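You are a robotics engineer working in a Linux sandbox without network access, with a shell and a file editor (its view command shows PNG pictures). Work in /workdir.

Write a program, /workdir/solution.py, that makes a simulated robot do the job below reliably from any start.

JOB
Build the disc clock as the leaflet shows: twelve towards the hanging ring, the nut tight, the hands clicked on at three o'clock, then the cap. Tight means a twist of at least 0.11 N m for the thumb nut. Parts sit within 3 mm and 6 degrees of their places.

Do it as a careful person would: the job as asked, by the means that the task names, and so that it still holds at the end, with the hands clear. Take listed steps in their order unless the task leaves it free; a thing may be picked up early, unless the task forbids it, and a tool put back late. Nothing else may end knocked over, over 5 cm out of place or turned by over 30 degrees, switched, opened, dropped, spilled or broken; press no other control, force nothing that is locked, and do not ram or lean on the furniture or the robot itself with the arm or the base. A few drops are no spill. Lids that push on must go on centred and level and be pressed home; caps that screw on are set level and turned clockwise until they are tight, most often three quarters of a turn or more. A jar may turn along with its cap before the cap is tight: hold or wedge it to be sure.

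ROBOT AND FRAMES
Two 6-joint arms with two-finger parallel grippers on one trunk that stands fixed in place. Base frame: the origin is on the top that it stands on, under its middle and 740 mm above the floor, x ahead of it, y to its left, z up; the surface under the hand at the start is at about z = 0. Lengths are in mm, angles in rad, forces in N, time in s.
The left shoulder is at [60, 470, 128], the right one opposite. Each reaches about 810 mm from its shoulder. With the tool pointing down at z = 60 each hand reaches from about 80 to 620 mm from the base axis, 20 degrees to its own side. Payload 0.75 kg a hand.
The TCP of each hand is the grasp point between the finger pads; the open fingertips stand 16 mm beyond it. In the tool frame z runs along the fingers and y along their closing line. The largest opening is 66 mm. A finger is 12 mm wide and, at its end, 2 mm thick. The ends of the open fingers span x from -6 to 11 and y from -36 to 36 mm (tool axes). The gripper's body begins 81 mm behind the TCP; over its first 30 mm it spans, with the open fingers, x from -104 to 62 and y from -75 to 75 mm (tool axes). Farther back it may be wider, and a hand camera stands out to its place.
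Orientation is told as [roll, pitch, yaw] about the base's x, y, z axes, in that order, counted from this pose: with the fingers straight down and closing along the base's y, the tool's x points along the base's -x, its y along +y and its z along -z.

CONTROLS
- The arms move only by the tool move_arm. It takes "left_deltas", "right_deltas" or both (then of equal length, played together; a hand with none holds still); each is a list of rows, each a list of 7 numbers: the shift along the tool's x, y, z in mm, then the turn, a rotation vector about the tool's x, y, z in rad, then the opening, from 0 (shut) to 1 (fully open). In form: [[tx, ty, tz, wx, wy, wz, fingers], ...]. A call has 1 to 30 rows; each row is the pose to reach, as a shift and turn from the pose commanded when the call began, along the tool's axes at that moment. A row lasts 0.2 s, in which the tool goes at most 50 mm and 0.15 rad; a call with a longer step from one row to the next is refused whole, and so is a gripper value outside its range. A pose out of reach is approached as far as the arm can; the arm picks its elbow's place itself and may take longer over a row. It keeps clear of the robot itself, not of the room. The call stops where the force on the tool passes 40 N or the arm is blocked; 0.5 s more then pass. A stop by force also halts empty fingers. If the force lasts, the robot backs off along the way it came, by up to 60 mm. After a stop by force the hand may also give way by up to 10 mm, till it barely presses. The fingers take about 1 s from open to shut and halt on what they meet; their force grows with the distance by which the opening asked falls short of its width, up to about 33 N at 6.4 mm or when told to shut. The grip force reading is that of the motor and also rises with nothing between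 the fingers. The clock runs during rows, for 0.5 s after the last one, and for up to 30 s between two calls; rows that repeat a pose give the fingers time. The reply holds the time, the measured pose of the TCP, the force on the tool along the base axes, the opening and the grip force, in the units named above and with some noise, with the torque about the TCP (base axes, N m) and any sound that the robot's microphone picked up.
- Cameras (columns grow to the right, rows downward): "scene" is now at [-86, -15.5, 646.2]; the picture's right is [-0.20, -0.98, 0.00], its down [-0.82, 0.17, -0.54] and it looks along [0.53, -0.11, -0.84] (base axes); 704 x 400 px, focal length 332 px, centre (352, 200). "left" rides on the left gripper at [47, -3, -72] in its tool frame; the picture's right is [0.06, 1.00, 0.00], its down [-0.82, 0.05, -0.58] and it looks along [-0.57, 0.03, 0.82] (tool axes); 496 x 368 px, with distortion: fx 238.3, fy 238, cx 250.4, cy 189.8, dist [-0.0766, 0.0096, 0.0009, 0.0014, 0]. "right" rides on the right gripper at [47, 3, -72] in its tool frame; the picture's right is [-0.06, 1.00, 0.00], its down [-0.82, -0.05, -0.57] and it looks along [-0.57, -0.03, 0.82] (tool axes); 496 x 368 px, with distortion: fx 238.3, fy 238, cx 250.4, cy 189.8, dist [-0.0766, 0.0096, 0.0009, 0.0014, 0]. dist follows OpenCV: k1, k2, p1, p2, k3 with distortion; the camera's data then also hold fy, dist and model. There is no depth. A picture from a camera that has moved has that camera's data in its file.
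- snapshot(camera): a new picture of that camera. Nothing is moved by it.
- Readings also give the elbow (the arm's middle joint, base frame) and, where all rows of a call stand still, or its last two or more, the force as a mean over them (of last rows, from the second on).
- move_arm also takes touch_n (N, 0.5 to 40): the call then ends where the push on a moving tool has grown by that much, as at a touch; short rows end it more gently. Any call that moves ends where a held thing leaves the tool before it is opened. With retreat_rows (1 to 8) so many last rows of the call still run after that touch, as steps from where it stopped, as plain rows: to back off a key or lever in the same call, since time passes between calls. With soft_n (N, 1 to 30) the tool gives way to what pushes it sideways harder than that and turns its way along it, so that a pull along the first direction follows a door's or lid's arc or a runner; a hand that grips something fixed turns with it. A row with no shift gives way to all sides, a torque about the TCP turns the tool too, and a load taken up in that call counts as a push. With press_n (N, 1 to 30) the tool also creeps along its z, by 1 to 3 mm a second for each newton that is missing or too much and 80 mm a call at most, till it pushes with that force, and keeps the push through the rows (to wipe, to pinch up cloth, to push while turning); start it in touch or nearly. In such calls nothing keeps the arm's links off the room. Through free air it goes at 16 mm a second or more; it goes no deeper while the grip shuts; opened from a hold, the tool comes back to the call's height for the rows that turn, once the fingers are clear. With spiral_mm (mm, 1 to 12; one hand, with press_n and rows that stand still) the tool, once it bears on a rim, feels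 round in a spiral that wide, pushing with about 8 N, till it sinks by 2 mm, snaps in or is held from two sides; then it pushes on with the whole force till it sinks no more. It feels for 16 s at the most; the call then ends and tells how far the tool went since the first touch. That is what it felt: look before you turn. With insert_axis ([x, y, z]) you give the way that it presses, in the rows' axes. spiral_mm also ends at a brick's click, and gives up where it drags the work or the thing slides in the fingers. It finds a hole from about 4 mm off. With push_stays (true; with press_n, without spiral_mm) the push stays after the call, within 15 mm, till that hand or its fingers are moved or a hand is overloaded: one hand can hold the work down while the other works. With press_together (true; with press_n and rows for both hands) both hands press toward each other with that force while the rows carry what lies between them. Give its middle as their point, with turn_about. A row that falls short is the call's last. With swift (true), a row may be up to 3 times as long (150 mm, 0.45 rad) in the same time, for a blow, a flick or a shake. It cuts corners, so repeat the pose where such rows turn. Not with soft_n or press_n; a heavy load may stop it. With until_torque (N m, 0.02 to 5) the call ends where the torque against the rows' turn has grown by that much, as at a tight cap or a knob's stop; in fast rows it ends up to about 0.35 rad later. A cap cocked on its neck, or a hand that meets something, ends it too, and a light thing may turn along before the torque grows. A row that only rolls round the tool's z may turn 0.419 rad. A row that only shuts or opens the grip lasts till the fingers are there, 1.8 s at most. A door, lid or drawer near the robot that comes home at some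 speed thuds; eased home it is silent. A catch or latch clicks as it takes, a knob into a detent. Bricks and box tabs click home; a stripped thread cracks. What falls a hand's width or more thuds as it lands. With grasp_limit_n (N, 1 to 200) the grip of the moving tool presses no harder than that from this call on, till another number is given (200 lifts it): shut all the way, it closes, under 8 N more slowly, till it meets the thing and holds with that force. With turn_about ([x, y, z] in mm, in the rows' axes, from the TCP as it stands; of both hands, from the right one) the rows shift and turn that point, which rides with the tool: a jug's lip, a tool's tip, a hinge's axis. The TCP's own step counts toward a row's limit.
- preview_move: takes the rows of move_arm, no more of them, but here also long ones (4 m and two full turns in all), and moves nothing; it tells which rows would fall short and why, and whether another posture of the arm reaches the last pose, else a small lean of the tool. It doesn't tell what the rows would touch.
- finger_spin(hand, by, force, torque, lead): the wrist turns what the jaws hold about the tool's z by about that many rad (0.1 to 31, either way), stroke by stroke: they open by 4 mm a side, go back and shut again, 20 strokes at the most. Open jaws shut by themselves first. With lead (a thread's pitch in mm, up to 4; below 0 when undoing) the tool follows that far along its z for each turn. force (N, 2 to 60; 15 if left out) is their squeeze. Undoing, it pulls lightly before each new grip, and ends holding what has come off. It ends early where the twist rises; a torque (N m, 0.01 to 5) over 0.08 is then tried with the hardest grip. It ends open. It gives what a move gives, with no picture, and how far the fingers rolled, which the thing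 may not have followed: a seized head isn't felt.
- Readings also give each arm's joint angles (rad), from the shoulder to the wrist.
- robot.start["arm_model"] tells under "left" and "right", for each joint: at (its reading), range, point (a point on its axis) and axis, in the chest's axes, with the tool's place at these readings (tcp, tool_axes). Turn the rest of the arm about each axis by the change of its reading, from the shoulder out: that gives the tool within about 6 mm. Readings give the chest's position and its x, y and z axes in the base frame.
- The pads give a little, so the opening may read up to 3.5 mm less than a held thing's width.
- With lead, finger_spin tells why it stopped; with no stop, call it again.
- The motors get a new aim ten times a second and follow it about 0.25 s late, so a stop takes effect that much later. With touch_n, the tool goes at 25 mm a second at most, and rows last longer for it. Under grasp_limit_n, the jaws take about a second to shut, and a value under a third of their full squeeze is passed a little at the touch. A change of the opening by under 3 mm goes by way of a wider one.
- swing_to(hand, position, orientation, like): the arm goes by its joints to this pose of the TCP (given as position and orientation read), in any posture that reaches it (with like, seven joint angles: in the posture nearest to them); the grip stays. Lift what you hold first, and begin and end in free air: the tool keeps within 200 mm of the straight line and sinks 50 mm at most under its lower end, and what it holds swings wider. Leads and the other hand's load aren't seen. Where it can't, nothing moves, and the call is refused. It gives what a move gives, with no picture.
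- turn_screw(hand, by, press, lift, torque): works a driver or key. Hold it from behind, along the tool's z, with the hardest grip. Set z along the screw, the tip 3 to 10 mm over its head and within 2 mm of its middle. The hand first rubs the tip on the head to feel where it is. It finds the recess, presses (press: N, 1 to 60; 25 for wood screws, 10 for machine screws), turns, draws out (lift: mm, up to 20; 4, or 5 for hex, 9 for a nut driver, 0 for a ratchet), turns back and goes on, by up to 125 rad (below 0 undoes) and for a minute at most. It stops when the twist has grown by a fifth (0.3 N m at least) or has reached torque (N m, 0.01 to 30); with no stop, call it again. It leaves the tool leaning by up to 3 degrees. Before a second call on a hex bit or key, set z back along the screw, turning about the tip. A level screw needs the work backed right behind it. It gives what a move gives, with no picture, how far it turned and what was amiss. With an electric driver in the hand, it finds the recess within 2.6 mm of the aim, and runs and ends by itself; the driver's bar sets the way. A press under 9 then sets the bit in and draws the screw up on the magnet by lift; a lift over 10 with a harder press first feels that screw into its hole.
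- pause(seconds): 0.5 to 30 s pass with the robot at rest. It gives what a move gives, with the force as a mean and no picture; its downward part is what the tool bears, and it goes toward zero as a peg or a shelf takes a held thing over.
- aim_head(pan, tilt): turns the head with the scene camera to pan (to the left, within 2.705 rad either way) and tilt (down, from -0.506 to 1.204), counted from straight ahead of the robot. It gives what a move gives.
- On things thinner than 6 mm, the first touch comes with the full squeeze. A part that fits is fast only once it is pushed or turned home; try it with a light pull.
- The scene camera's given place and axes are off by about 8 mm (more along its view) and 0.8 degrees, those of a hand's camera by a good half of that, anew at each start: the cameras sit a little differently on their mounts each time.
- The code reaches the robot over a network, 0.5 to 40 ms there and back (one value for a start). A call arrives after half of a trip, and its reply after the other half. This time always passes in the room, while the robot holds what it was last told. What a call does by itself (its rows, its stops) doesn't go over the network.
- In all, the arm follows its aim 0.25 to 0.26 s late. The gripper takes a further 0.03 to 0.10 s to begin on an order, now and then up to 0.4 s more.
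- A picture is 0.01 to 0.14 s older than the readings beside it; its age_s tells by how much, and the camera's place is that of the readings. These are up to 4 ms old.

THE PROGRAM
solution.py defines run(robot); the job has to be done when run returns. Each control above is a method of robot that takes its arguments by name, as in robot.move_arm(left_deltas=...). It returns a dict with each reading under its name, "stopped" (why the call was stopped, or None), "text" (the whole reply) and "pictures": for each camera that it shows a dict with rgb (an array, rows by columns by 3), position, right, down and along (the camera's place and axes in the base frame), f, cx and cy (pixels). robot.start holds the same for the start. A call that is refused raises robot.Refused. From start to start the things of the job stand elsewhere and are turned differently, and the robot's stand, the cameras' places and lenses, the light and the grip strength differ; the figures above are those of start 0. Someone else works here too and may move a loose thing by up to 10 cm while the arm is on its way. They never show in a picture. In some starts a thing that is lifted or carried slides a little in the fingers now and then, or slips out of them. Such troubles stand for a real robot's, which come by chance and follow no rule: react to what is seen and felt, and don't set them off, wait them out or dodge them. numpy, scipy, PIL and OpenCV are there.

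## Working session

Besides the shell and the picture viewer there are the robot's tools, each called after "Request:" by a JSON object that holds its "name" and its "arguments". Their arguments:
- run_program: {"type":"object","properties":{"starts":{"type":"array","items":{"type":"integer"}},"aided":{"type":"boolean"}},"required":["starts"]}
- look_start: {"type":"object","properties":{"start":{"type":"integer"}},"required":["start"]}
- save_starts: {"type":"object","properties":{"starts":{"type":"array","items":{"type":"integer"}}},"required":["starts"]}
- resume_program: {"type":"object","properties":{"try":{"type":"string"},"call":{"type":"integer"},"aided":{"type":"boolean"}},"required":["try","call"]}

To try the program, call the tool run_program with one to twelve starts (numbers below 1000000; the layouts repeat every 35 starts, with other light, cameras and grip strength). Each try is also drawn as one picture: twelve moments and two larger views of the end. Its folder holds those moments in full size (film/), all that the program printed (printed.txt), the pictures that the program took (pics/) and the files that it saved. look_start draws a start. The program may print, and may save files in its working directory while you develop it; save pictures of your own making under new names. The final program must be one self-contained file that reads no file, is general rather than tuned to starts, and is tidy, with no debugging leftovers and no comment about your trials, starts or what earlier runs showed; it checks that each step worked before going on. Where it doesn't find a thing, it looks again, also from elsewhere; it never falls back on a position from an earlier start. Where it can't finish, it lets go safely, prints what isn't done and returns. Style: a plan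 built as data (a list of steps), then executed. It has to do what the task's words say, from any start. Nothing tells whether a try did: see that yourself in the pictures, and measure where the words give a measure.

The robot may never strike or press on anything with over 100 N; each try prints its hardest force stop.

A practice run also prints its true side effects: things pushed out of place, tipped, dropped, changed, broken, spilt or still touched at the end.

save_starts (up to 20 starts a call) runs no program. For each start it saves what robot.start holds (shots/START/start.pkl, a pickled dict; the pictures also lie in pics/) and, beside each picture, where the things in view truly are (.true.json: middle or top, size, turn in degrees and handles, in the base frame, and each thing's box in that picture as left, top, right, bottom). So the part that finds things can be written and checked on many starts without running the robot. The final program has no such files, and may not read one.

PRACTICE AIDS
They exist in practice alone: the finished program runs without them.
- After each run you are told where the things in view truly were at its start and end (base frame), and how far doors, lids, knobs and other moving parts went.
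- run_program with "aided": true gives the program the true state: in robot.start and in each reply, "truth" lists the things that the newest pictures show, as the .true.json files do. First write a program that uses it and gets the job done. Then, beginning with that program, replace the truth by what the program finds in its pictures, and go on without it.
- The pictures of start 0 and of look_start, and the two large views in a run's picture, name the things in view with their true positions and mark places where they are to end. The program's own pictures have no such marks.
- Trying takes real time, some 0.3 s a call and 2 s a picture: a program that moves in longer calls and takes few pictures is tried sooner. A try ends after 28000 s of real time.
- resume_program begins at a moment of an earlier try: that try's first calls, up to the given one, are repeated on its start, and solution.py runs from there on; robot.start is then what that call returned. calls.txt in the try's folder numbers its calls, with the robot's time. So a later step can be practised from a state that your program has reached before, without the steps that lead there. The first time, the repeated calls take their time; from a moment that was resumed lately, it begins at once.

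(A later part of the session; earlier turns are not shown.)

```bash
cd /workdir; cat devrun.py; cat dbg.py; cat solution.py; cat build.py
```

```text
"""dev wrapper: logs calls, pictures and fits; saves the state before each step"""
import pickle,time,traceback,functools,copy,numpy as np,cv2
import lib
from lib import *
from dbg import tframe,truthplace
np.set_printoptions(precision=1,suppress=True,linewidth=200)
NAMES={'movement':'clock movement','spacer':'rubber spacer','dial':'painted dial','washer':'brass washer','nut':'thumb nut','hour hand':'hour hand','minute hand':'minute hand','cap':'centre cap'}
PARTS={p.name:p for p in (MOVEMENT,SPACER,DIAL,WASHER,NUT,HOUR_HAND,MINUTE_HAND,CAP)}
G=dict(depth=0,pics=[],spy=None,log=None)
def log(*a): G['log'].write(f"{G['spy'].n:4d} "+' '*G['depth']+' '.join(str(x) for x in a)+'\n'); G['log'].flush()
def fr(f): return 'None' if f is None else f"{f[:3,3]} y{heading(f)/DEG:.1f} t{lean(f)/DEG:.1f}"
def tr(n):
    t=G['spy'].T.get(NAMES.get(n,n)); return '' if t is None else f"<{tframe(t)[:3,3]} y{heading(tframe(t))/DEG:.0f} t{t['tilt']}>"
class Spy:
    def __init__(s,robot):
        s.r=robot; s.start=robot.start; s.Refused=robot.Refused; s.T={}; s.calls=[]; s.n=0; s.note(robot.start)
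    def note(s,r):
        for t in r.get('truth',[]): s.T[t['name']]=t
    def __getattr__(s,k):
        f=getattr(s.r,k)
        def g(**a):
            r=f(**a); s.n+=1
            if k=='snapshot': s.note(r)
            s.calls.append((s.n,k,a,{q:v for q,v in r.items() if q not in('pictures','truth')}))
            for l in r['text'].split('\n'):
                if l.startswith(('heard','stopped')) or 'short' in l: log('!!',l[:150])
            return r
        return g
def wrap(cls,name,fmt=None,enter=None):
    f=getattr(cls,name)
    @functools.wraps(f)
    def g(self,*a,**k):
        if enter: log(name,'>',enter(self,*a,**k))
        G['depth']+=1
        try: r=f(self,*a,**k)
        finally: G['depth']-=1
        if fmt: log(name,fmt(self,r,*a,**k))
        return r
    setattr(cls,name,g)
def e6(arm,goal): d=difference(goal,arm.tool); return f"{d[:3]} {d[3:]/DEG}"
def keep(p):
    if not any(p is q for q in G['pics'][-3:]): p.n=G['spy'].n; p.fits=[]; p.truth=dict(G['spy'].T); G['pics'].append(p)
def reg(s,r,p,*a): keep(p)
_r=Survey.register
def _reg(s,p,*a): _r(s,p,*a); keep(p); p.mount=None if p.name=='scene' else s.mount(p.name)
Survey.register=_reg
def _sl(s,r,p): p.plaque=s.place('plaque'); p.board=s.place('board'); return f"#{p.n} {p.name} {p.landmarks} {'MISSING '+str(r) if r else ''} pl {fr(p.plaque)} {tr('clock plaque')}"
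wrap(Survey,'sight_landmarks',_sl)
wrap(Survey,'measure_fingers',lambda s,r,p:f"{r} {s.x[s.index[p.name]][8:11]}")
def _fit(s,r,p,eye,g,*a,**k):
    if hasattr(p,'fits'): p.fits.append((np.vstack([e.found for _,e in r.edges]),r.frame,r.quality))
    return f"#{getattr(p,'n',0)} {fr(r.frame)} q{r.quality:.2f} s{r.surprise:.0f}"
wrap(Shape,'fit',_fit)
wrap(Probe,'search',lambda s,r,p,*a,**k:f"#{p.n} "+' '.join(f"{a:.2f}{f[:2,3].round()}" for a,f in r))
wrap(Builder,'travel',lambda s,r,arm,g:f"{arm.side} {g[:3,3]} J5 {arm.joints[5]:.2f} err {e6(arm,g)} clr {s.room.clearance(arm,arm.joints):.0f} w{arm.width}")
wrap(Builder,'locate',lambda s,r,part,p,*a:f"{part.name} {fr(r)} {tr(part.name)}"+('' if r is None else f" probe {part.probe.score(p,r):.2f}"))
wrap(Builder,'check_hold',lambda s,r,arm,part,h,p:f"{fr(r)} was {fr(h)} w{arm.width} truth-in-tool {placed(inverse(arm.tool),tframe(G['spy'].T[NAMES[part.name]])[:3,3]) if NAMES[part.name] in G['spy'].T else ''}")
wrap(Builder,'inspect',lambda s,r,arm,part:f"{part.name} {fr(r)} {tr(part.name)} {tr('clock plaque')}")
for n in ('pick_up','put_on','lay_down','lower'): wrap(Builder,n,None,lambda s,arm,part,*a:part.name)
def st(arm): t=arm.tool; return f"tip {placed(t,[0,0,16])} F{arm.force} T{arm.twist:.2f} J5 {arm.joints[5]:.3f} lag {(arm.aim[5]-arm.joints[5])/DEG:.2f} w{arm.width}"
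wrap(Arm,'land',lambda s,r,*a,**k:f"{r}")
wrap(Arm,'go',lambda s,r,g,*a,**k:f"err {e6(s,g)} F{s.force}")
for n in ('push','wiggle','roll','grip'): wrap(Arm,n,lambda s,r,a,*b,**k:f"{np.round(a,2)} {b if b else ''} {st(s)}")
_f=Arm.follow
def _follow(s,p,*a,**k):
    r=_f(s,p,*a,**k)
    import sys
    if sys._getframe(1).f_code.co_name=='lower': log('step',e6(s,s.survey.tool(s.side,p[-1])),st(s))
    return r
Arm.follow=_follow
def save_state(b,k):
    arms={s:{q:v for q,v in a.__dict__.items() if q not in('robot','survey','chain')} for s,a in b.arms.items()}
    room={q:v for q,v in b.room.__dict__.items() if q not in('robot','survey','built')}
    rest={q:v for q,v in b.__dict__.items() if q not in('survey','room','arms')}
    pickle.dump(dict(S=b.survey,arms=arms,room=room,built=[p.name for p in b.room.built],rest=rest,n=G['spy'].n,T=G['spy'].T),open(f'step{k}.pkl','wb'))
def load_state(spy,path):
    d=pickle.load(open(path,'rb')); b=Builder.__new__(Builder); b.survey=d['S']; b.__dict__.update(d['rest'])
    b.room=Room(spy,b.survey); b.room.__dict__.update(d['room']); b.room.built=[PARTS[n] for n in d['built']]; b.arms={}
    for s,v in d['arms'].items():
        a=Arm.__new__(Arm); a.__dict__.update(v); a.robot,a.survey,a.chain=spy,b.survey,b.survey.chains[s]; b.arms[s]=a
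    spy.n=d['n']; spy.T.update(d['T']); return b
def dump():
    out=[]
    for p in G['pics']:
        q=copy.copy(p); q.__dict__.pop('edge_maps',None); q.rgb=p.rgb.astype('u1'); out.append(q)
    pickle.dump((out,G['spy'].calls),open('log.pkl','wb'))
def main(robot,first=0,last=99,state=None,extra=None):
    spy=G['spy']=Spy(robot); G['log']=open('log.txt','w'); t0=time.time()
    b=Builder(spy) if state is None else load_state(spy,f'/workdir/runs/{state}/step{first}.pkl')
    marks=[]
    try:
        for k,(name,action,args) in enumerate(lib.PLAN):
            if first<=k<=last:
                save_state(b,k); log('=====',k,name); marks.append(f'{k}@{spy.n}')
                lib.perform(b,action,args) if hasattr(lib,'perform') else action(b,*args)
        save_state(b,last+1); marks.append(f'end@{spy.n}')
        if extra: extra(b)
        print('OK',' '.join(marks))
    except Exception as e:
        log(traceback.format_exc()); print('FAIL',repr(e),' '.join(marks),spy.n)
    finally: dump(); print('real',round(time.time()-t0),'cpu',round(time.process_time()))
import pickle,numpy as np,cv2,time
from lib import *
np.set_printoptions(precision=2,suppress=True,linewidth=200)
def truthplace(t):
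    a=np.radians(t['yaw']); c=np.array(t['centre'],float)
    if t['name']=='clock plaque': c=c-9*bearing(a+np.pi/2); c[2]=0; return level_frame(c,a+np.pi/2)
    if t['name']=='clock parts board': c[2]=0; return level_frame(c,a+np.pi/2)
    return level_frame(c,a)
def show(pic,fit=None,sc=2,box=None,gamma=1,mask=True,views=None):
    im=cv2.resize((255*(pic.rgb[:,:,::-1]/255)**gamma).astype('u1'),None,fx=sc,fy=sc,interpolation=cv2.INTER_CUBIC)
    if mask:
        m=cv2.resize(pic.clear,None,fx=sc,fy=sc,interpolation=cv2.INTER_NEAREST)
        cs,_=cv2.findContours(m,cv2.RETR_LIST,cv2.CHAIN_APPROX_SIMPLE); cv2.drawContours(im,cs,-1,(255,128,0),1)
    for f in ([] if fit is None else fit if isinstance(fit,list) else [fit]):
        for n,e in f.edges:
            for a in e.found: cv2.circle(im,tuple(int(v) for v in (a+.5)*sc),1,(0,255,0),-1)
    if box is not None: im=im[max(0,int(box[1]*sc)):int(box[3]*sc),max(0,int(box[0]*sc)):int(box[2]*sc)]
    return im
def tile(ims,cols,out='/workdir/tmp/a.png'):
    H=max(i.shape[0] for i in ims);W=max(i.shape[1] for i in ims)
    ims=[np.pad(i,((0,H-i.shape[0]),(0,W-i.shape[1]),(0,0))) for i in ims]
    while len(ims)%cols: ims.append(ims[0]*0)
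    cv2.imwrite(out,np.vstack([np.hstack(ims[i:i+cols]) for i in range(0,len(ims),cols)]))
def label(im,t): im=np.ascontiguousarray(im); cv2.putText(im,str(t),(3,14),0,.5,(0,0,255),1); return im
def ortho(pic,place,z,half,res=0.25):
    a=np.arange(-half,half,res)+res/2; X,Y=np.meshgrid(a,-a)
    P=placed(place,np.stack([X,Y,np.full_like(X,z)],-1)); px=pic.project(P)
    return np.ascontiguousarray(np.clip(pic.colours(px),0,255).astype('u1')[:,:,::-1])
def gridon(im,half,res,step=10):
    for v in np.arange(-half//step*step,half+1,step):
        k=int(round((v+half)/res)); 
        cv2.line(im,(k,0),(k,6),(0,255,0),1); cv2.line(im,(0,k),(6,k),(0,255,0),1)
    return im
def tframe(t):
    n=t['name']; a=np.radians(t['yaw']); c=np.array(t['centre'],float); c[2]=t['foot_top_z'][0]
    if n=='hour hand': c-=14.5*bearing(a)
    if n=='minute hand': a+=np.pi/2; c-=24.5*bearing(a)
    if n in('painted dial','clock plaque','clock leaflet'): a+=np.pi/2
    if n=='clock plaque': c-=9*bearing(a)
    return level_frame(c,a)
import sys; sys.path.insert(0,'/workdir')
import devrun
def run(robot): devrun.main(robot,last=6)
import glob,sys
parts=sorted(glob.glob('/workdir/src/*.py'))
text=''.join(open(p).read() for p in parts)
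open('/workdir/lib.py','w').write(text)
if 'final' in sys.argv: open('/workdir/solution.py','w').write(text)
```

```bash
cd /workdir; cut -c1-220 runs/022_start1/log.txt | tail -90
```

```text
  21 sight_landmarks #21 right {'plaque': 89}  pl [162.1  60.3   0. ] y0.8 t0.0 <[160.8  60.    0. ] y-89 t0>
  22 travel right [187.5  36.1 120. ] J5 -1.11 err [ 2.2  0.3 -1.7] [-0.3 -0.4  0.3] clr 91 w66.0
  23 sight_landmarks #23 right {'plaque': 106}  pl [162.   59.9   0. ] y0.8 t0.0 <[160.8  60.    0. ] y-89 t0>
  23 ===== 4 find the hanging ring
  23 ===== 5 press the movement into the plaque
  23 pick_up > movement
  24  sight_landmarks #24 scene {'board': 134, 'plaque': 108}  pl [161.9  59.9   0. ] y-89.2 t0.0 <[160.8  60.    0. ] y-89 t0>
  24  search #24 0.53[ 444. -532.] 0.50[260. -12.] 0.46[ -40. -436.]
  26  travel right [ 444. -532.  115.] J5 -0.05 err [-0.9  2.5 -1.8] [ 0.8  0.3 -0.1] clr 267 w66.0
  27  sight_landmarks #27 right {}  pl [161.9  59.9   0. ] y-89.2 t0.0 <[160.8  60.    0. ] y-89 t0>
  27   search #27 0.18[ 474. -546.]
  27   fit #27 [ 454.  -536.3    0.2] y-0.3 t0.3 q0.13 s1
  27  locate movement None <[ 386. -234.    0.] y-112 t0>
  28  travel right [260. -12. 115.] J5 -0.05 err [ 1.8 -5.2 -3.3] [-0.9 -0.6 -0.1] clr 66 w66.0
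  29  sight_landmarks #29 right {}  pl [161.9  59.9   0. ] y-89.2 t0.0 <[160.8  60.    0. ] y-89 t0>
  29   search #29 0.29[230.  18.]
  29   fit #29 [260.6 -23.7   0. ] y39.0 t0.1 q0.04 s0
  29  locate movement None <[ 386. -234.    0.] y-112 t0>
  30  travel right [ 189.4 -204.7  150. ] J5 -0.05 err [-3.4 -0.2  3.1] [0.3 0.2 0.5] clr 139 w66.0
  31  sight_landmarks #31 right {'board': 100, 'plaque': 51}  pl [161.9  59.8   0. ] y-89.2 t0.0 <[160.8  60.    0. ] y-89 t0>
  31  search #31 0.45[ 384. -236.] 0.34[188. -20.] 0.27[164.  72.]
  32  travel right [158.1  40.2 150. ] J5 -0.05 err [ 5.5 -1.  -6.2] [-0.1 -0.3 -0.3] clr 59 w66.0
  33  sight_landmarks #33 right {'plaque': 111}  pl [161.9  59.7   0. ] y-89.2 t0.0 <[160.8  60.    0. ] y-89 t0>
  33  search #33 0.29[160.  64.] 0.17[156. 112.] 0.17[60. 24.]
  34  travel right [ 280. -330.  220.] J5 0.52 err [-4.3  1.6  2.8] [ 0.5 -0.1  0.1] clr 120 w66.0
  35  sight_landmarks #35 scene {'board': 134, 'plaque': 138}  pl [161.8  59.7   0. ] y-89.2 t0.0 <[160.8  60.    0. ] y-89 t0>
  35  search #35 0.84[ 380. -236.] 0.45[ -40. -436.] 0.38[ 480. -560.]
  36  travel right [ 378.8 -261.   115. ] J5 2.15 err [ 2.7  1.3 -2. ] [-0.2  0.5 -0. ] clr 26 w66.0
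  37  sight_landmarks #37 right {'board': 13}  pl [161.9  59.9   0. ] y-89.2 t0.0 <[160.8  60.    0. ] y-89 t0>
  37   search #37 0.79[ 386. -238.]
  37   fit #37 [ 385.1 -236.5    1.5] y68.0 t0.7 q0.85 s4
  37  locate movement [ 385.1 -236.5    1.5] y68.0 t0.7 <[ 386. -234.    0.] y-112 t0> probe 0.79
  38  travel right [ 384.  -239.3   55. ] J5 2.53 err [ 0.6 -0.2 -0.3] [ 0.2 -0.1 -0.2] clr 2 w66.0
  39  sight_landmarks #39 right {}  pl [161.9  59.9   0. ] y-89.2 t0.0 <[160.8  60.    0. ] y-89 t0>
  39   fit #39 [ 384.5 -238.1    1.1] y67.8 t1.0 q0.80 s1
  39  locate movement [ 384.5 -238.1    1.1] y67.8 t1.0 <[ 386. -234.    0.] y-112 t0> probe 1.00
  41  land [ 1.  -0.  -0.2]
  42  go err [ 1.7  0.5 -1.9] [ 0.1  0.1 -0.3] F[ 0.5 -0.4  0.9]
  43  grip 0  tip [ 385.  -240.5    8.6] F[ 0.7 -0.2  3.8] T-0.04 J5 2.532 lag -0.07 w54.8
  44  go err [1.5 1.4 1.4] [ 0.2 -0.  -0.3] F[ 0.2  0.2 -2.1]
  45   fit #45 [ 1.4 -0.1 25.4] y-0.3 t3.5 q0.79 s11
  45   fit #45 [ 1.7 -0.7 24.6] y-0.3 t0.5 q0.68 s1
  45  check_hold [ 1.4 -0.1 25.4] y-0.3 t3.5 was [ 1.9  0.  23.6] y-0.3 t1.1 w54.8 truth-in-tool [ 6.4 -1.4 25. ]
  45 put_on > movement
  47  travel right [161.8  62.9 100. ] J5 -0.24 err [ 4.8  0.9 -1.9] [-0.3 -0.4 -0.2] clr 71 w54.8
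  48  sight_landmarks #48 right {'plaque': 43}  pl [162.   59.9   0. ] y-89.2 t0.0 <[160.8  60.    0. ] y-89 t0>
  48   fit #48 [ 1.5 -0.  25.7] y-0.4 t3.6 q0.73 s0
  48   fit #48 [ 1.5  0.  25.8] y-0.4 t3.7 q0.73 s0
  48  check_hold [ 1.5 -0.  25.7] y-0.4 t3.6 was [ 1.4 -0.1 25.4] y-0.3 t3.5 w54.8 truth-in-tool [ 1.6  1.3 24.4]
  49  go err [-1.1 -0.7  0.7] [ 0.1  0.2 -0.2] F[0.5 0.7 0.6]
  57  land [-1.4  0.   2.4]
  57  lower > movement
  58   step [-0.5  0.8  3.2] [0.3 0.1 0.2] tip [161.5  62.8  36.3] F[-1.5 -6.  -0.8] T0.04 J5 -0.243 lag -0.13 w54.8
  59   wiggle [-0.5  0.9 26.6] (1.0,) tip [162.3  63.3  32.1] F[0.6 2.9 0. ] T-0.04 J5 -0.247 lag 0.08 w54.8
  60   step [ 0.  -0.5 -1.9] [-0.   0.2 -0.1] tip [161.9  61.5  27.2] F[ 1.   5.7 -0.5] T-0.03 J5 -0.239 lag 0.33 w54.8
  61   step [ 0.  -0.1 -0.4] [-0.3  0.  -0. ] tip [162.   61.8  23.8] F[-1.  -5.1  0.2] T-0.05 J5 -0.238 lag 0.25 w54.8
  62   step [-0.1  1.1  3.1] [ 0.1 -0.1 -0. ] tip [161.9  63.2  23.9] F[ 0.8  4.3 -0.7] T0.02 J5 -0.238 lag 0.12 w54.8
  63   push [-0. -0. -7.]  tip [161.6  62.7  20.2] F[0.8 3.4 5. ] T-0.02 J5 -0.238 lag 0.03 w54.8
  64   push [ -0.   -0.  -10.5]  tip [161.6  62.8  20. ] F[ 0.2  0.9 13.9] T-0.00 J5 -0.238 lag -0.05 w54.8
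  65   push [ -0.  -0. -14.]  tip [161.6  62.8  19.9] F[ 1.1  1.8 16.7] T-0.07 J5 -0.238 lag 0.01 w54.8
  66   wiggle [-0.4  0.9 10.2] (1.6,) tip [161.5  62.5  19.9] F[ 0.4  1.2 13.7] T-0.01 J5 -0.238 lag 0.03 w54.8
  67   step [-0.5  0.5  3. ] [ 0.3  0.2 -0. ] tip [161.5  62.6  19.9] F[0.4 1.  6.8] T0.06 J5 -0.239 lag -0.11 w54.8
  68   push [-0. -0. -7.]  tip [161.5  62.6  19.9] F[ 0.7  0.3 10.9] T-0.03 J5 -0.239 lag -0.04 w54.8
  69   push [ -0.   -0.  -10.5]  tip [161.6  62.6  19.9] F[ 0.8  1.4 15.1] T-0.10 J5 -0.239 lag -0.01 w54.8
  70   push [ -0.  -0. -14.]  tip [161.5  62.6  19.7] F[ 0.5 -0.5 15.7] T-0.06 J5 -0.239 lag 0.02 w54.8
  71   wiggle [-0.5  0.7 10.1] (1.6,) tip [161.4  62.3  19.7] F[-0.3  0.7 15.2] T-0.00 J5 -0.241 lag 0.11 w54.8
  72   step [0.  0.8 3.8] [0.2 0.1 0. ] tip [162.   62.9  20.6] F[-0.9 -4.1  0.2] T0.01 J5 -0.241 lag 0.47 w54.8
  73   push [-0. -0. -7.]  tip [162.1  63.2  20.1] F[-0.4  0.5  8.6] T-0.02 J5 -0.240 lag -0.05 w54.8
  74   push [ -0.   -0.  -10.5]  tip [162.2  63.2  20.1] F[ 0.4  1.1 14.6] T0.03 J5 -0.240 lag 0.02 w54.8
  75   push [ -0.  -0. -14.]  tip [162.2  63.2  20. ] F[-0.2  0.1 16.1] T0.03 J5 -0.240 lag -0.00 w54.8
  76   wiggle [ 0.2  1.3 10.3] (2.4,) tip [161.9  62.1  20.1] F[ 0.4  1.6 14.5] T0.01 J5 -0.239 lag -0.09 w54.8
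  77   step [-0.2  0.1  3.1] [-0.2  0.   0.1] tip [161.8  62.1  20.2] F[-0.6 -5.2  1.3] T0.01 J5 -0.240 lag -0.01 w54.8
  78   push [-0. -0. -7.]  tip [161.8  62.2  20.1] F[ 0.4  2.6 11. ] T0.03 J5 -0.240 lag 0.01 w54.8
  79   push [ -0.   -0.  -10.5]  tip [161.8  62.2  20.1] F[ 0.4  1.1 14.4] T-0.01 J5 -0.240 lag 0.01 w54.8
  80   push [ -0.  -0. -14.]  tip [161.9  62.2  20.1] F[ 0.1 -0.  17.4] T0.02 J5 -0.238 lag -0.12 w54.8
  81   wiggle [-0.1  0.2 10.5] (2.4,) tip [161.5  60.8  20.4] F[ 1.   2.5 15.9] T-0.01 J5 -0.238 lag -0.17 w54.8
  81 Traceback (most recent call last):
  File "/workdir/devrun.py", line 95, in main
    lib.perform(b,action,args) if hasattr(lib,'perform') else action(b,*args)
                                                              ~~~~~~^^^^^^^^^
  File "/workdir/lib.py", line 1437, in mount
    elif self.put_on(arm, part, held):
         ~~~~~~~~~~~^^^^^^^^^^^^^^^^^
  File "/workdir/devrun.py", line 35, in g
    try: r=f(self,*a,**k)
           ~^^^^^^^^^^^^^
  File "/workdir/lib.py", line 1397, in put_on
    raise Trouble(f"the {part.name} does not go on")
lib.Trouble: the movement does not go on
```

```bash
cd /workdir; sed -n '/===== 5/,$p' runs/022_start8/log.txt | cut -c1-170
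```

```text
  23 ===== 5 press the movement into the plaque
  23 pick_up > movement
  24  sight_landmarks #24 scene {'board': 152, 'plaque': 108}  pl [173.5  34.3   0. ] y6.3 t0.0 <[172.   33.1   0. ] y6 t0>
  24  search #24 0.81[ 284. -112.] 0.51[ 324. -456.] 0.45[284. -28.]
  25  travel right [ 284. -112.  115.] J5 0.03 err [-2.4 -0.8  0.4] [-0.1 -0.  -0. ] clr 52 w65.9
  26  sight_landmarks #26 right {'board': 44}  pl [173.5  34.4   0. ] y6.2 t0.0 <[172.   33.1   0. ] y6 t0>
  26   search #26 0.98[ 286. -110.]
  26   fit #26 [ 282.6 -111.7    8.1] y71.7 t2.1 q0.92 s2
  26  locate movement [ 282.6 -111.7    8.1] y71.7 t2.1 <[ 281. -113.    9.] y-108 t0> probe 0.99
  27  travel right [ 279.8 -110.8   61.6] J5 -1.78 err [ 0.5 -0.   0.2] [-0.1  0.3  0.2] clr 44 w65.9
  28  sight_landmarks #28 right {'board': 46, 'plaque': 35}  pl [173.6  34.6   0. ] y6.2 t0.0 <[172.   33.1   0. ] y6 t0>
  28   fit #28 [ 281.5 -112.3    9.3] y71.8 t0.3 q0.96 s0
  28  locate movement [ 281.5 -112.3    9.3] y71.8 t0.3 <[ 281. -113.    9.] y-108 t0> probe 0.95
  29  land [ 0.3 -0.5 -1.1]
  30  go err [ 0.8 -0.4 -0. ] [ 0.1 -0.2  0.1] F[0.3 0.1 1.2]
  31  grip 0  tip [ 278.7 -112.6   17.8] F[ 0.1 -0.4  3. ] T-0.01 J5 -1.777 lag -0.17 w55.1
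  32  go err [0.4 1.2 1.7] [-0.   0.2 -0.1] F[ 0.3  0.  -2.1]
  33   fit #33 [ 2.3 -0.2 24.3] y-89.9 t0.4 q0.92 s4
  33  check_hold [ 2.3 -0.2 24.3] y-89.9 t0.4 was [ 2.   0.  25.5] y-89.9 t0.2 w55.1 truth-in-tool [ 2.1  0.1 24.5]
  33 put_on > movement
  34  travel right [173.3  37.  100. ] J5 -0.30 err [-0.1  1.2 -0.4] [-0.2  0.2 -0.2] clr 75 w55.1
  35  sight_landmarks #35 right {'plaque': 50}  pl [173.6  34.8   0. ] y6.2 t0.0 <[172.   33.1   0. ] y6 t0>
  35   fit #35 [ 2.5 -0.1 24.3] y-89.8 t0.4 q0.96 s0
  35  check_hold [ 2.5 -0.1 24.3] y-89.8 t0.4 was [ 2.3 -0.2 24.3] y-89.9 t0.4 w55.1 truth-in-tool [ 4.2  0.8 24.9]
  36  go err [ 0.4 -0.4  0.2] [-0.   0.   0.1] F[0.1 0.2 0.8]
  40  land [0.2 0.1 0.6]
  40  lower > movement
  41   step [ 0.6  0.4 -0.2] [ 0.1  0.2 -0.1] tip [173.8  37.7  29.7] F[-0.1  0.6  1.1] T-0.02 J5 -0.311 lag 0.45 w55.1
  42   step [ 0.6  0.  -0.1] [ 0.1  0.2 -0.1] tip [173.8  37.3  26.6] F[0.2 0.1 0.6] T-0.05 J5 -0.310 lag 0.44 w55.1
  43   step [0.2 0.3 1. ] [ 0.1  0.1 -0.1] tip [173.4  37.6  24.6] F[0.4 0.2 0.8] T0.01 J5 -0.309 lag 0.35 w55.1
  44   step [0.1 0.2 1.1] [-0.   0.1 -0.1] tip [173.3  37.4  22.7] F[ 0.4 -0.5  0.6] T-0.01 J5 -0.308 lag 0.28 w55.1
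  45   !! heard: snap
  45   step [ 0.1 -0.1  0.8] [-0.  -0.   0.1] tip [173.4  37.1  20.5] F[-0.3  0.2  7.7] T0.10 J5 -0.311 lag 0.06 w55.1
  46 push [0 0 0]  tip [172.5  36.9  21.7] F[-0.7 -3.8 -2.8] T0.05 J5 -0.310 lag -0.04 w55.1
  47 grip 66  tip [172.7  37.3  21.9] F[-0.5 -2.6 -1. ] T-0.05 J5 -0.310 lag -0.06 w65.9
  48 go err [0.2 0.9 1.2] [-0.2  0.1 -0. ] F[ 0.   0.3 -1.6]
  49  travel right [174.   19.8 114. ] J5 -0.24 err [ 1.  -0.9 -0.2] [-0.   0.1  0.1] clr 74 w65.9
  50  sight_landmarks #50 right {'plaque': 109}  pl [173.1  34.8   0. ] y6.3 t0.0 <[172.   33.1   0. ] y6 t0>
  50  fit #50 [172.9  33.8  13.8] y6.2 t0.6 q0.93 s4
  50 inspect movement [-0.4 -0.9  1.8] y-0.1 t0.6 <[172.  33.  12.] y-174 t0> <[172.   33.1   0. ] y6 t0>
  50 ===== 6 put the spacer on
  50 pick_up > spacer
  51  sight_landmarks #51 scene {'board': 167, 'plaque': 116}  pl [172.8  34.9   0. ] y6.3 t0.0 <[172.   33.1   0. ] y6 t0>
  51  search #51 0.94[290. -45.] 0.67[245.   8.] 0.60[ 278. -262.]
  52  travel right [290. -45. 100.] J5 0.03 err [-0.1 -0.1  1.3] [-0.1 -0.  -0.5] clr 39 w65.9
  53  sight_landmarks #53 right {'board': 26}  pl [173.1  35.2   0. ] y6.3 t0.0 <[172.   33.1   0. ] y6 t0>
  53   search #53 0.25[260. -22.]
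  53   fit #53 [287.1 -34.3   0. ] y0.0 t0.0 q0.00 s0
  53  locate spacer None <[ 367. -266.    0.] y79 t0>
  54  travel right [245.    7.5 110. ] J5 0.02 err [-1.9  1.1 -1. ] [0.1 0.3 0.7] clr 84 w65.9
  55  sight_landmarks #55 right {'plaque': 79}  pl [173.2  35.1   0. ] y6.3 t0.0 <[172.   33.1   0. ] y6 t0>
  55   search #55 0.43[260.  32.]
  55   fit #55 [253.2  41.4  -0.5] y-0.0 t2.0 q0.34 s1
  55  locate spacer None <[ 367. -266.    0.] y79 t0>
  56  travel right [ 277.5 -262.5  100. ] J5 0.02 err [-1.7 -1.4  0.1] [ 0.2  0.2 -0.3] clr 46 w65.9
  57  sight_landmarks #57 right {'board': 36}  pl [173.2  35.3   0. ] y6.2 t0.0 <[172.   33.1   0. ] y6 t0>
  57   search #57 0.89[ 278. -258.]
  57   fit #57 [ 272.5 -255.5    9. ] y-0.0 t0.3 q0.26 s2
  57  locate spacer None <[ 367. -266.    0.] y79 t0>
  58  travel right [ 190.8 -201.4  150. ] J5 0.03 err [-2.6  2.4  1.9] [ 0.3 -0.   0.3] clr 151 w65.9
  59  sight_landmarks #59 right {'board': 110, 'plaque': 43}  pl [173.1  34.9   0. ] y6.2 t0.0 <[172.   33.1   0. ] y6 t0>
  59  search #59 0.97[ 362. -265.] 0.70[ 275. -258.] 0.56[225. -38.]
  60  travel right [ 362.5 -265.   100. ] J5 0.28 err [ 1.  -5.4 -3.6] [ 0.1  0.1 -1.3] clr 41 w65.9
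  61  sight_landmarks #61 right {}  pl [173.1  34.9   0. ] y6.2 t0.0 <[172.   33.1   0. ] y6 t0>
  61   search #61 0.95[ 368. -268.]
  61   fit #61 [ 367.2 -267.2    0.6] y-0.0 t0.5 q1.00 s0
  61  locate spacer [ 367.2 -267.2    0.6] y-0.0 t0.5 <[ 367. -266.    0.] y79 t0> probe 0.93
  62  travel right [ 370.2 -267.2   38.6] J5 0.60 err [-0.8  0.  -0.2] [0.1 0.2 0.1] clr 27 w47.0
  63  sight_landmarks #63 right {}  pl [173.1  34.9   0. ] y6.2 t0.0 <[172.   33.1   0. ] y6 t0>
  63   fit #63 [ 367.2 -267.1   -0.1] y0.0 t0.8 q0.97 s0
  63  locate spacer [ 367.2 -267.1   -0.1] y0.0 t0.8 <[ 367. -266.    0.] y79 t0> probe 0.96
  65  land [ 0.5  0.6 -0.5]
  66  go err [-0.7 -1.2 -1.2] [0.1 0.1 0.1] F[0.1 0.4 0.9]
  67  grip 0  tip [ 369.6 -268.9    0.3] F[-0.5  0.   2.1] T0.05 J5 0.602 lag 0.40 w30.3
  68  go err [0.9 0.3 4. ] [-0.  -0.1  0.1] F[ 0.5 -0.1 -1.7]
  69   fit #69 [ 2.  -0.1 16.7] y-179.9 t0.6 q0.85 s0
  69   fit #69 [ 1.9 -0.1 16.9] y-179.9 t1.3 q0.85 s0
  69  check_hold [ 2.  -0.1 16.7] y-179.9 t0.6 was [ 2.2  0.  16.8] y-179.9 t0.6 w30.3 truth-in-tool [ 2.2  0.8 16.9]
  69 put_on > spacer
  71  travel right [173.2  37.  101.7] J5 -0.04 err [-0.4  1.9 -1.8] [-0.1 -0.3  0.3] clr 68 w30.3
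  72  sight_landmarks #72 right {'plaque': 73}  pl [173.1  34.8   0. ] y6.2 t0.0 <[172.   33.1   0. ] y6 t0>
  72   fit #72 [ 2.1 -0.1 16.7] y-179.9 t0.3 q0.97 s0
  72  check_hold [ 2.1 -0.1 16.7] y-179.9 t0.3 was [ 2.  -0.1 16.7] y-179.9 t0.6 w30.3 truth-in-tool [ 4.5  1.1 16.3]
  73  go err [-0.8 -0.8  0. ] [-0.1 -0.1  0.4] F[1.2 5.6 0.2]
  78  land [ 0.2  0.  -0.8]
  78  lower > spacer
  79   step [-0.5 -0.2  1.2] [-0.2 -0.  -0. ] tip [172.8  36.7  75.1] F[-1.  -4.2 -0.7] T-0.03 J5 -0.040 lag 0.24 w30.3
  80   step [-1.  -1.4 -2.1] [-0.2  0.1 -0.1] tip [172.3  35.5  70. ] F[0.1 1.3 0.8] T-0.00 J5 -0.040 lag -0.45 w30.3
  81   step [ 0.  -0.5  0.2] [-0.3 -0.1 -0. ] tip [173.3  36.4  67.2] F[-0.5 -1.2  0.5] T0.07 J5 -0.040 lag -0.41 w30.3
  82   step [ 0.2 -0.1  1.3] [-0.2 -0.   0. ] tip [173.5  36.8  65.5] F[-0.3  0.1  1.2] T0.03 J5 -0.042 lag -0.32 w30.3
  83   step [-0.  -0.   0.5] [-0.1 -0.   0. ] tip [173.3  36.9  63. ] F[ 0.1 -0.2  0.7] T0.02 J5 -0.041 lag -0.06 w30.3
  84   step [-0.2 -0.6 -0.3] [-0.2 -0.  -0. ] tip [173.1  36.3  59.7] F[0.2 0.4 0.8] T0.03 J5 -0.040 lag -0.24 w30.3
  85   step [-0.1 -0.4  0.4] [-0.2 -0.  -0. ] tip [173.2  36.5  57.1] F[-0.1  0.3  1.2] T-0.01 J5 -0.040 lag -0.40 w30.3
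  86   step [-0.  -0.8 -1.3] [-0.4  0.  -0.1] tip [173.3  36.   52.8] F[-0.4 -1.4  0.8] T0.03 J5 -0.039 lag -0.46 w30.3
  87   step [0.3 0.3 0.3] [-0.2 -0.  -0. ] tip [173.6  37.3  50.1] F[-0.3 -0.2  1. ] T0.03 J5 -0.040 lag -0.40 w30.3
  88   step [-0.1  0.4  2.6] [-0.1  0.2  0. ] tip [173.1  37.3  49.7] F[-0.1  0.   1.2] T0.03 J5 -0.043 lag -0.25 w30.3
  89   wiggle [-0.2  0.3 49. ] (1.0,) tip [171.4  33.3  44.4] F[1.7 5.8 0.6] T0.02 J5 -0.043 lag -0.22 w30.3
  90   step [-1.  -1.8 -3.3] [-0.7  0.3 -0.5] tip [172.2  34.9  38.1] F[-0.7 -2.6  0.9] T0.04 J5 -0.032 lag -0.17 w30.3
  91   step [-0.2 -0.4  0.5] [-0.2 -0.   0.1] tip [173.1  36.5  35.7] F[-0.8 -0.6  2.3] T0.03 J5 -0.042 lag -0.30 w30.3
  92   step [-0.  -0.1  1.6] [-0.2  0.1  0.2] tip [173.2  36.9  34.3] F[-0.1 -1.2  2.2] T-0.04 J5 -0.044 lag 0.30 w30.3
  93   step [-0.1 -0.5  0.6] [-0.1 -0.   0.2] tip [173.2  36.5  31.9] F[-0.1 -0.2  1. ] T-0.01 J5 -0.043 lag 0.49 w30.3
  94   step [-0.1 -0.1  0.6] [-0.1 -0.   0.1] tip [173.2  36.9  30.3] F[-0.4 -0.3  1.5] T-0.02 J5 -0.043 lag 0.47 w30.3
  95 push [0 0 0]  tip [173.3  35.5  29.6] F[-0.3 -1.9 -0.7] T0.03 J5 -0.041 lag -0.14 w30.3
  96 grip 42  tip [173.4  35.6  29.8] F[-0.2 -1.6 -0.8] T-0.04 J5 -0.039 lag -0.21 w42.2
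  97 go err [0.  1.1 0.4] [-0.2  0.1  0.2] F[ 0.3  0.7 -1.6]
  98  travel right [169.8  20.2 114. ] J5 0.02 err [0.3 0.7 1. ] [0.1 0.  0. ] clr 63 w65.9
  99  sight_landmarks #99 right {'plaque': 103}  pl [172.6  33.6   0. ] y6.2 t0.0 <[171.   32.1   0. ] y6 t0>
  99  fit #99 [173.1  33.9  28.2] y6.2 t0.4 q0.58 s1
  99 inspect spacer [ 0.5  0.3 -0.8] y0.0 t0.4 <[172.  31.  29.] y158 t0> <[171.   32.1   0. ] y6 t0>
```

```bash
cd /workdir; sed -n '/put_on > movement/,$p' runs/022_start26/log.txt | cut -c1-150 | grep -v "search\|  fit"; ls runs/022_start1; cat runs/022_start1/printed.txt
```

```text
  41 put_on > movement
  42  travel right [219.8  76.  100. ] J5 1.12 err [-1.4  0.3 -2.2] [-0.2  0.1  0.3] clr 82 w54.8
  43  sight_landmarks #43 right {'plaque': 40}  pl [216.5  75.8   0. ] y-83.1 t0.0 <[212.9  76.9   0. ] y-83 t0>
  43  check_hold [ 3.2 -0.2 22.9] y180.0 t0.9 was [ 1.7 -0.2 24.9] y180.0 t3.6 w54.8 truth-in-tool [ 5.1  1.4 24.7]
  44  go err [ 1.8 -1.1 -2.3] [-0.2  0.1 -0.4] F[ 2.4  8.1 -0.7]
  50  land [-0.4 -0.   1.1]
  50  lower > movement
  51   step [-0.6  0.1 -0.4] [0.1 0.2 0.2] tip [219.1  76.5  28.5] F[0.6 1.9 0.9] T0.06 J5 1.127 lag -0.10 w54.8
  52   step [ 0.1  0.1 -0.4] [ 0.1 -0.1  0.2] tip [219.9  76.5  25.1] F[0.8 1.3 2. ] T0.01 J5 1.129 lag 0.49 w54.8
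  53   step [-0.2  0.3  2.1] [ 0.1 -0.1 -0.1] tip [219.6  76.7  24.2] F[ 0.5 -0.1  1. ] T-0.03 J5 1.133 lag 0.24 w54.8
  54    !! heard: snap
  54   wiggle [-0.2  0.3 17.3] (1.0,) tip [218.   74.8  21.3] F[-0.7 -4.   0.4] T-0.03 J5 1.140 lag -0.12 w54.8
  55 push [0 0 0]  tip [217.9  74.8  21.4] F[-0.3 -0.8 -1.9] T0.02 J5 1.139 lag 0.02 w54.8
  56 grip 66  tip [217.9  74.9  21.5] F[-0.2 -0.8 -0.6] T-0.02 J5 1.139 lag 0.02 w65.9
  57 go err [ 0.4  0.1 -1.2] [-0.3 -0.  -0.2] F[ 0.6 -0.4 -1.7]
  58  travel right [201.5  75.2 114. ] J5 1.25 err [-2.4  3.6 -1.3] [-0.2  0.   0.5] clr 113 w65.9
  59  sight_landmarks #59 right {'plaque': 87}  pl [215.1  74.5   0. ] y-83.6 t0.0 <[210.9  75.9   0. ] y-83 t0>
  59 inspect movement [-0.5 -1.3  2.4] y0.1 t0.6 <[211.  76.  12.] y7 t0> <[210.9  75.9   0. ] y-83 t0>
  59 ===== 6 put the spacer on
  59 pick_up > spacer
  60  sight_landmarks #60 scene {'board': 139, 'plaque': 104}  pl [213.8  74.9   0. ] y-83.5 t0.0 <[210.9  75.9   0. ] y-83 t0>
  61  travel right [272.5  37.5 110. ] J5 -0.02 err [ 2.6 -3.5  1.5] [ 0.1 -0.1 -0.8] clr 68 w65.9
  62  sight_landmarks #62 right {'plaque': 73}  pl [213.8  75.1   0. ] y-83.5 t0.0 <[210.9  75.9   0. ] y-83 t0>
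  62  locate spacer None <[ 336. -201.    0.] y-32 t0>
  63  travel right [ 377.5 -367.5  100. ] J5 -0.04 err [ 0.9  0.9 -3.3] [ 0.6  0.6 -0.1] clr 127 w65.9
  64  sight_landmarks #64 right {}  pl [213.8  75.1   0. ] y-83.5 t0.0 <[210.9  75.9   0. ] y-83 t0>
  64  locate spacer None <[ 336. -201.    0.] y-32 t0>
  65  travel right [240.  60. 118.] J5 -0.02 err [-2.7  0.5  5.6] [ 0.3 -0.4  0.2] clr 106 w65.9
  66  sight_landmarks #66 right {'plaque': 93}  pl [213.8  75.1   0. ] y-83.5 t0.0 <[210.9  75.9   0. ] y-83 t0>
  66  locate spacer None <[ 336. -201.    0.] y-32 t0>
  67  travel right [ 193.1 -153.9  150. ] J5 -0.04 err [ 1.1  1.4 -1. ] [0.4 0.2 0.1] clr 141 w65.9
  68  sight_landmarks #68 right {'board': 100, 'plaque': 66}  pl [214.1  75.1   0. ] y-83.5 t0.0 <[210.9  75.9   0. ] y-83 t0>
  69  travel right [ 332.5 -202.5  100. ] J5 -0.54 err [ 1.  -1.5 -3.1] [-0.2  0.3  0.2] clr 37 w65.9
  70  sight_landmarks #70 right {'board': 11, 'plaque': 27}  pl [214.1  75.2   0. ] y-83.6 t0.0 <[210.9  75.9   0. ] y-83 t0>
  70  locate spacer [ 337.1 -202.4    0.7] y-0.0 t1.2 <[ 336. -201.    0.] y-32 t0> probe 0.94
  71  travel right [ 334.2 -201.6   38.7] J5 -2.12 err [-2.7  3.2  2.3] [ 0.1 -0.1  0.2] clr 29 w47.0
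  72  sight_landmarks #72 right {'board': 26}  pl [214.   75.1   0. ] y-83.6 t0.0 <[210.9  75.9   0. ] y-83 t0>
  72  locate spacer [ 336.5 -202.5   -0.2] y0.0 t1.9 <[ 336. -201.    0.] y-32 t0> probe 0.89
  74  land [-0.2  0.2 -0.4]
  75  go err [0.7 0.  0.8] [ 0.2  0.3 -0.4] F[0.4 0.6 0.9]
  76  grip 0  tip [ 334.8 -202.2    2.4] F[0.5 0.5 2.9] T0.03 J5 -2.138 lag 0.10 w28.6
  77  go err [-0.   0.1  1.1] [-0.2  0.1 -0.2] F[-0.1 -0.2 -2.3]
  78  check_hold [-0.3 -0.2 18.3] y-15.4 t0.9 was [ 2.6 -0.  18.8] y-15.4 t2.2 w28.6 truth-in-tool [-1.1 -2.4 17.9]
  78 put_on > spacer
  80  travel right [213.6  74.6 103.3] J5 0.12 err [ 0.5  1.2 -2. ] [-0.4 -0.1  0.1] clr 120 w28.6
  81  sight_landmarks #81 right {'plaque': 71}  pl [214.1  75.1   0. ] y-83.6 t0.0 <[210.9  75.9   0. ] y-83 t0>
  81  check_hold [ 0.4 -0.1 20.2] y-15.4 t4.5 was [-0.3 -0.2 18.3] y-15.4 t0.9 w28.6 truth-in-tool [ 0.4  3.2 21.1]
  82  go err [ 2.4 -0.4  0.5] [-0.2 -0.2 -0.3] F[1.8 7.4 0.7]
  84  land [ 0.  -0.2  1.5]
  84  lower > spacer
  85   step [-2.   0.2 -1.1] [-0.3 -0.   0.1] tip [212.   75.3  78.6] F[-0.   0.2  1. ] T0.05 J5 0.123 lag -0.48 w28.6
  86   step [-2.5  0.3 -0.3] [-0.2  0.2  0.1] tip [211.5  75.5  75.3] F[0.6 3.  0.2] T0.04 J5 0.123 lag -0.44 w28.6
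  87   step [-0.9  0.4  0.9] [-0.1 -0.2  0.2] tip [213.2  75.7  73.2] F[1.3 5.9 0.8] T0.02 J5 0.121 lag -0.32 w28.6
  88   step [-1.5  0.3  0.5] [-0.1  0.2  0.1] tip [212.5  75.5  70.7] F[1.2 5.  0. ] T0.02 J5 0.121 lag 0.00 w28.6
  89   step [-0.3  0.   1.5] [ 0.1 -0.2  0. ] tip [213.8  75.3  69.2] F[1.5 5.5 0.9] T0.01 J5 0.123 lag 0.24 w28.6
  90   step [-1.6 -1.6 -4.2] [-0.5  0.2 -0.1] tip [212.4  73.5  62. ] F[-0.3 -0.3  1.3] T0.03 J5 0.125 lag -0.54 w28.6
  91   step [-1.3 -1.2 -1.5] [-0.3  0.2 -0.1] tip [212.7  74.   57.5] F[-0.1 -0.1  1.1] T0.02 J5 0.124 lag -0.47 w28.6
  92   step [-0.4 -0.2  0.1] [-0.1  0.   0. ] tip [213.6  75.   54.6] F[0.2 1.1 1.1] T0.04 J5 0.122 lag -0.37 w28.6
  93   step [-0.3  0.  -0.4] [-0.1  0.   0. ] tip [213.7  75.2  51.2] F[-0.2  0.2  1.3] T-0.00 J5 0.123 lag -0.37 w28.6
  94   step [-0.3  0.4 -0.6] [-0.1  0.   0. ] tip [213.7  75.6  47.6] F[0.2 0.4 1.8] T-0.01 J5 0.123 lag -0.39 w28.6
  95   step [-0.4  0.5  2.7] [-0.   0.2 -0.1] tip [213.6  75.8  47.3] F[0.2 0.8 2. ] T0.03 J5 0.124 lag -0.42 w28.6
  96   wiggle [-0.4  0.5 43.1] (1.0,) tip [211.8  72.   40.9] F[1.8 6.2 0.5] T0.01 J5 0.118 lag -0.08 w28.6
  97   step [-0.9 -1.6 -3.9] [-0.8  0.   0.1] tip [213.1  73.4  34. ] F[-0.9 -2.4  0.3] T-0.00 J5 0.122 lag 0.38 w28.6
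  98 push [0 0 0]  tip [213.3  73.9  33.6] F[0.1 0.1 0.1] T0.01 J5 0.125 lag -0.16 w28.6
  99 grip 42  tip [213.2  73.7  33.6] F[ 0.4  0.1 -0.1] T0.05 J5 0.125 lag -0.15 w42.4
 100 go err [-0.8 -0.6 -3.1] [-0.6  0.3 -0. ] F[-0.2 -0.3 -1.9]
 101  travel right [206.5  62.1 114. ] J5 0.23 err [-1.9 -1.5 -2.3] [-1.   0.4  0. ] clr 117 w65.5
 102  sight_landmarks #102 right {'plaque': 97}  pl [212.9  73.9   0. ] y-83.7 t0.0 <[209.9  73.9   0. ] y-83 t0>
 102 inspect spacer [-1.1  1.  -0.8] y0.0 t0.1 <[210.  75.  29.] y-136 t0> <[209.9  73.9   0. ] y-83 t0>
calls.txt
film
film.png
log.pkl
log.txt
pics
printed.txt
solution.py
step0.pkl
step1.pkl
step2.pkl
step3.pkl
step4.pkl
step5.pkl
FAIL Trouble('the movement does not go on') 0@0 1@4 2@12 3@14 4@23 5@23 81
real 401 cpu 6
```

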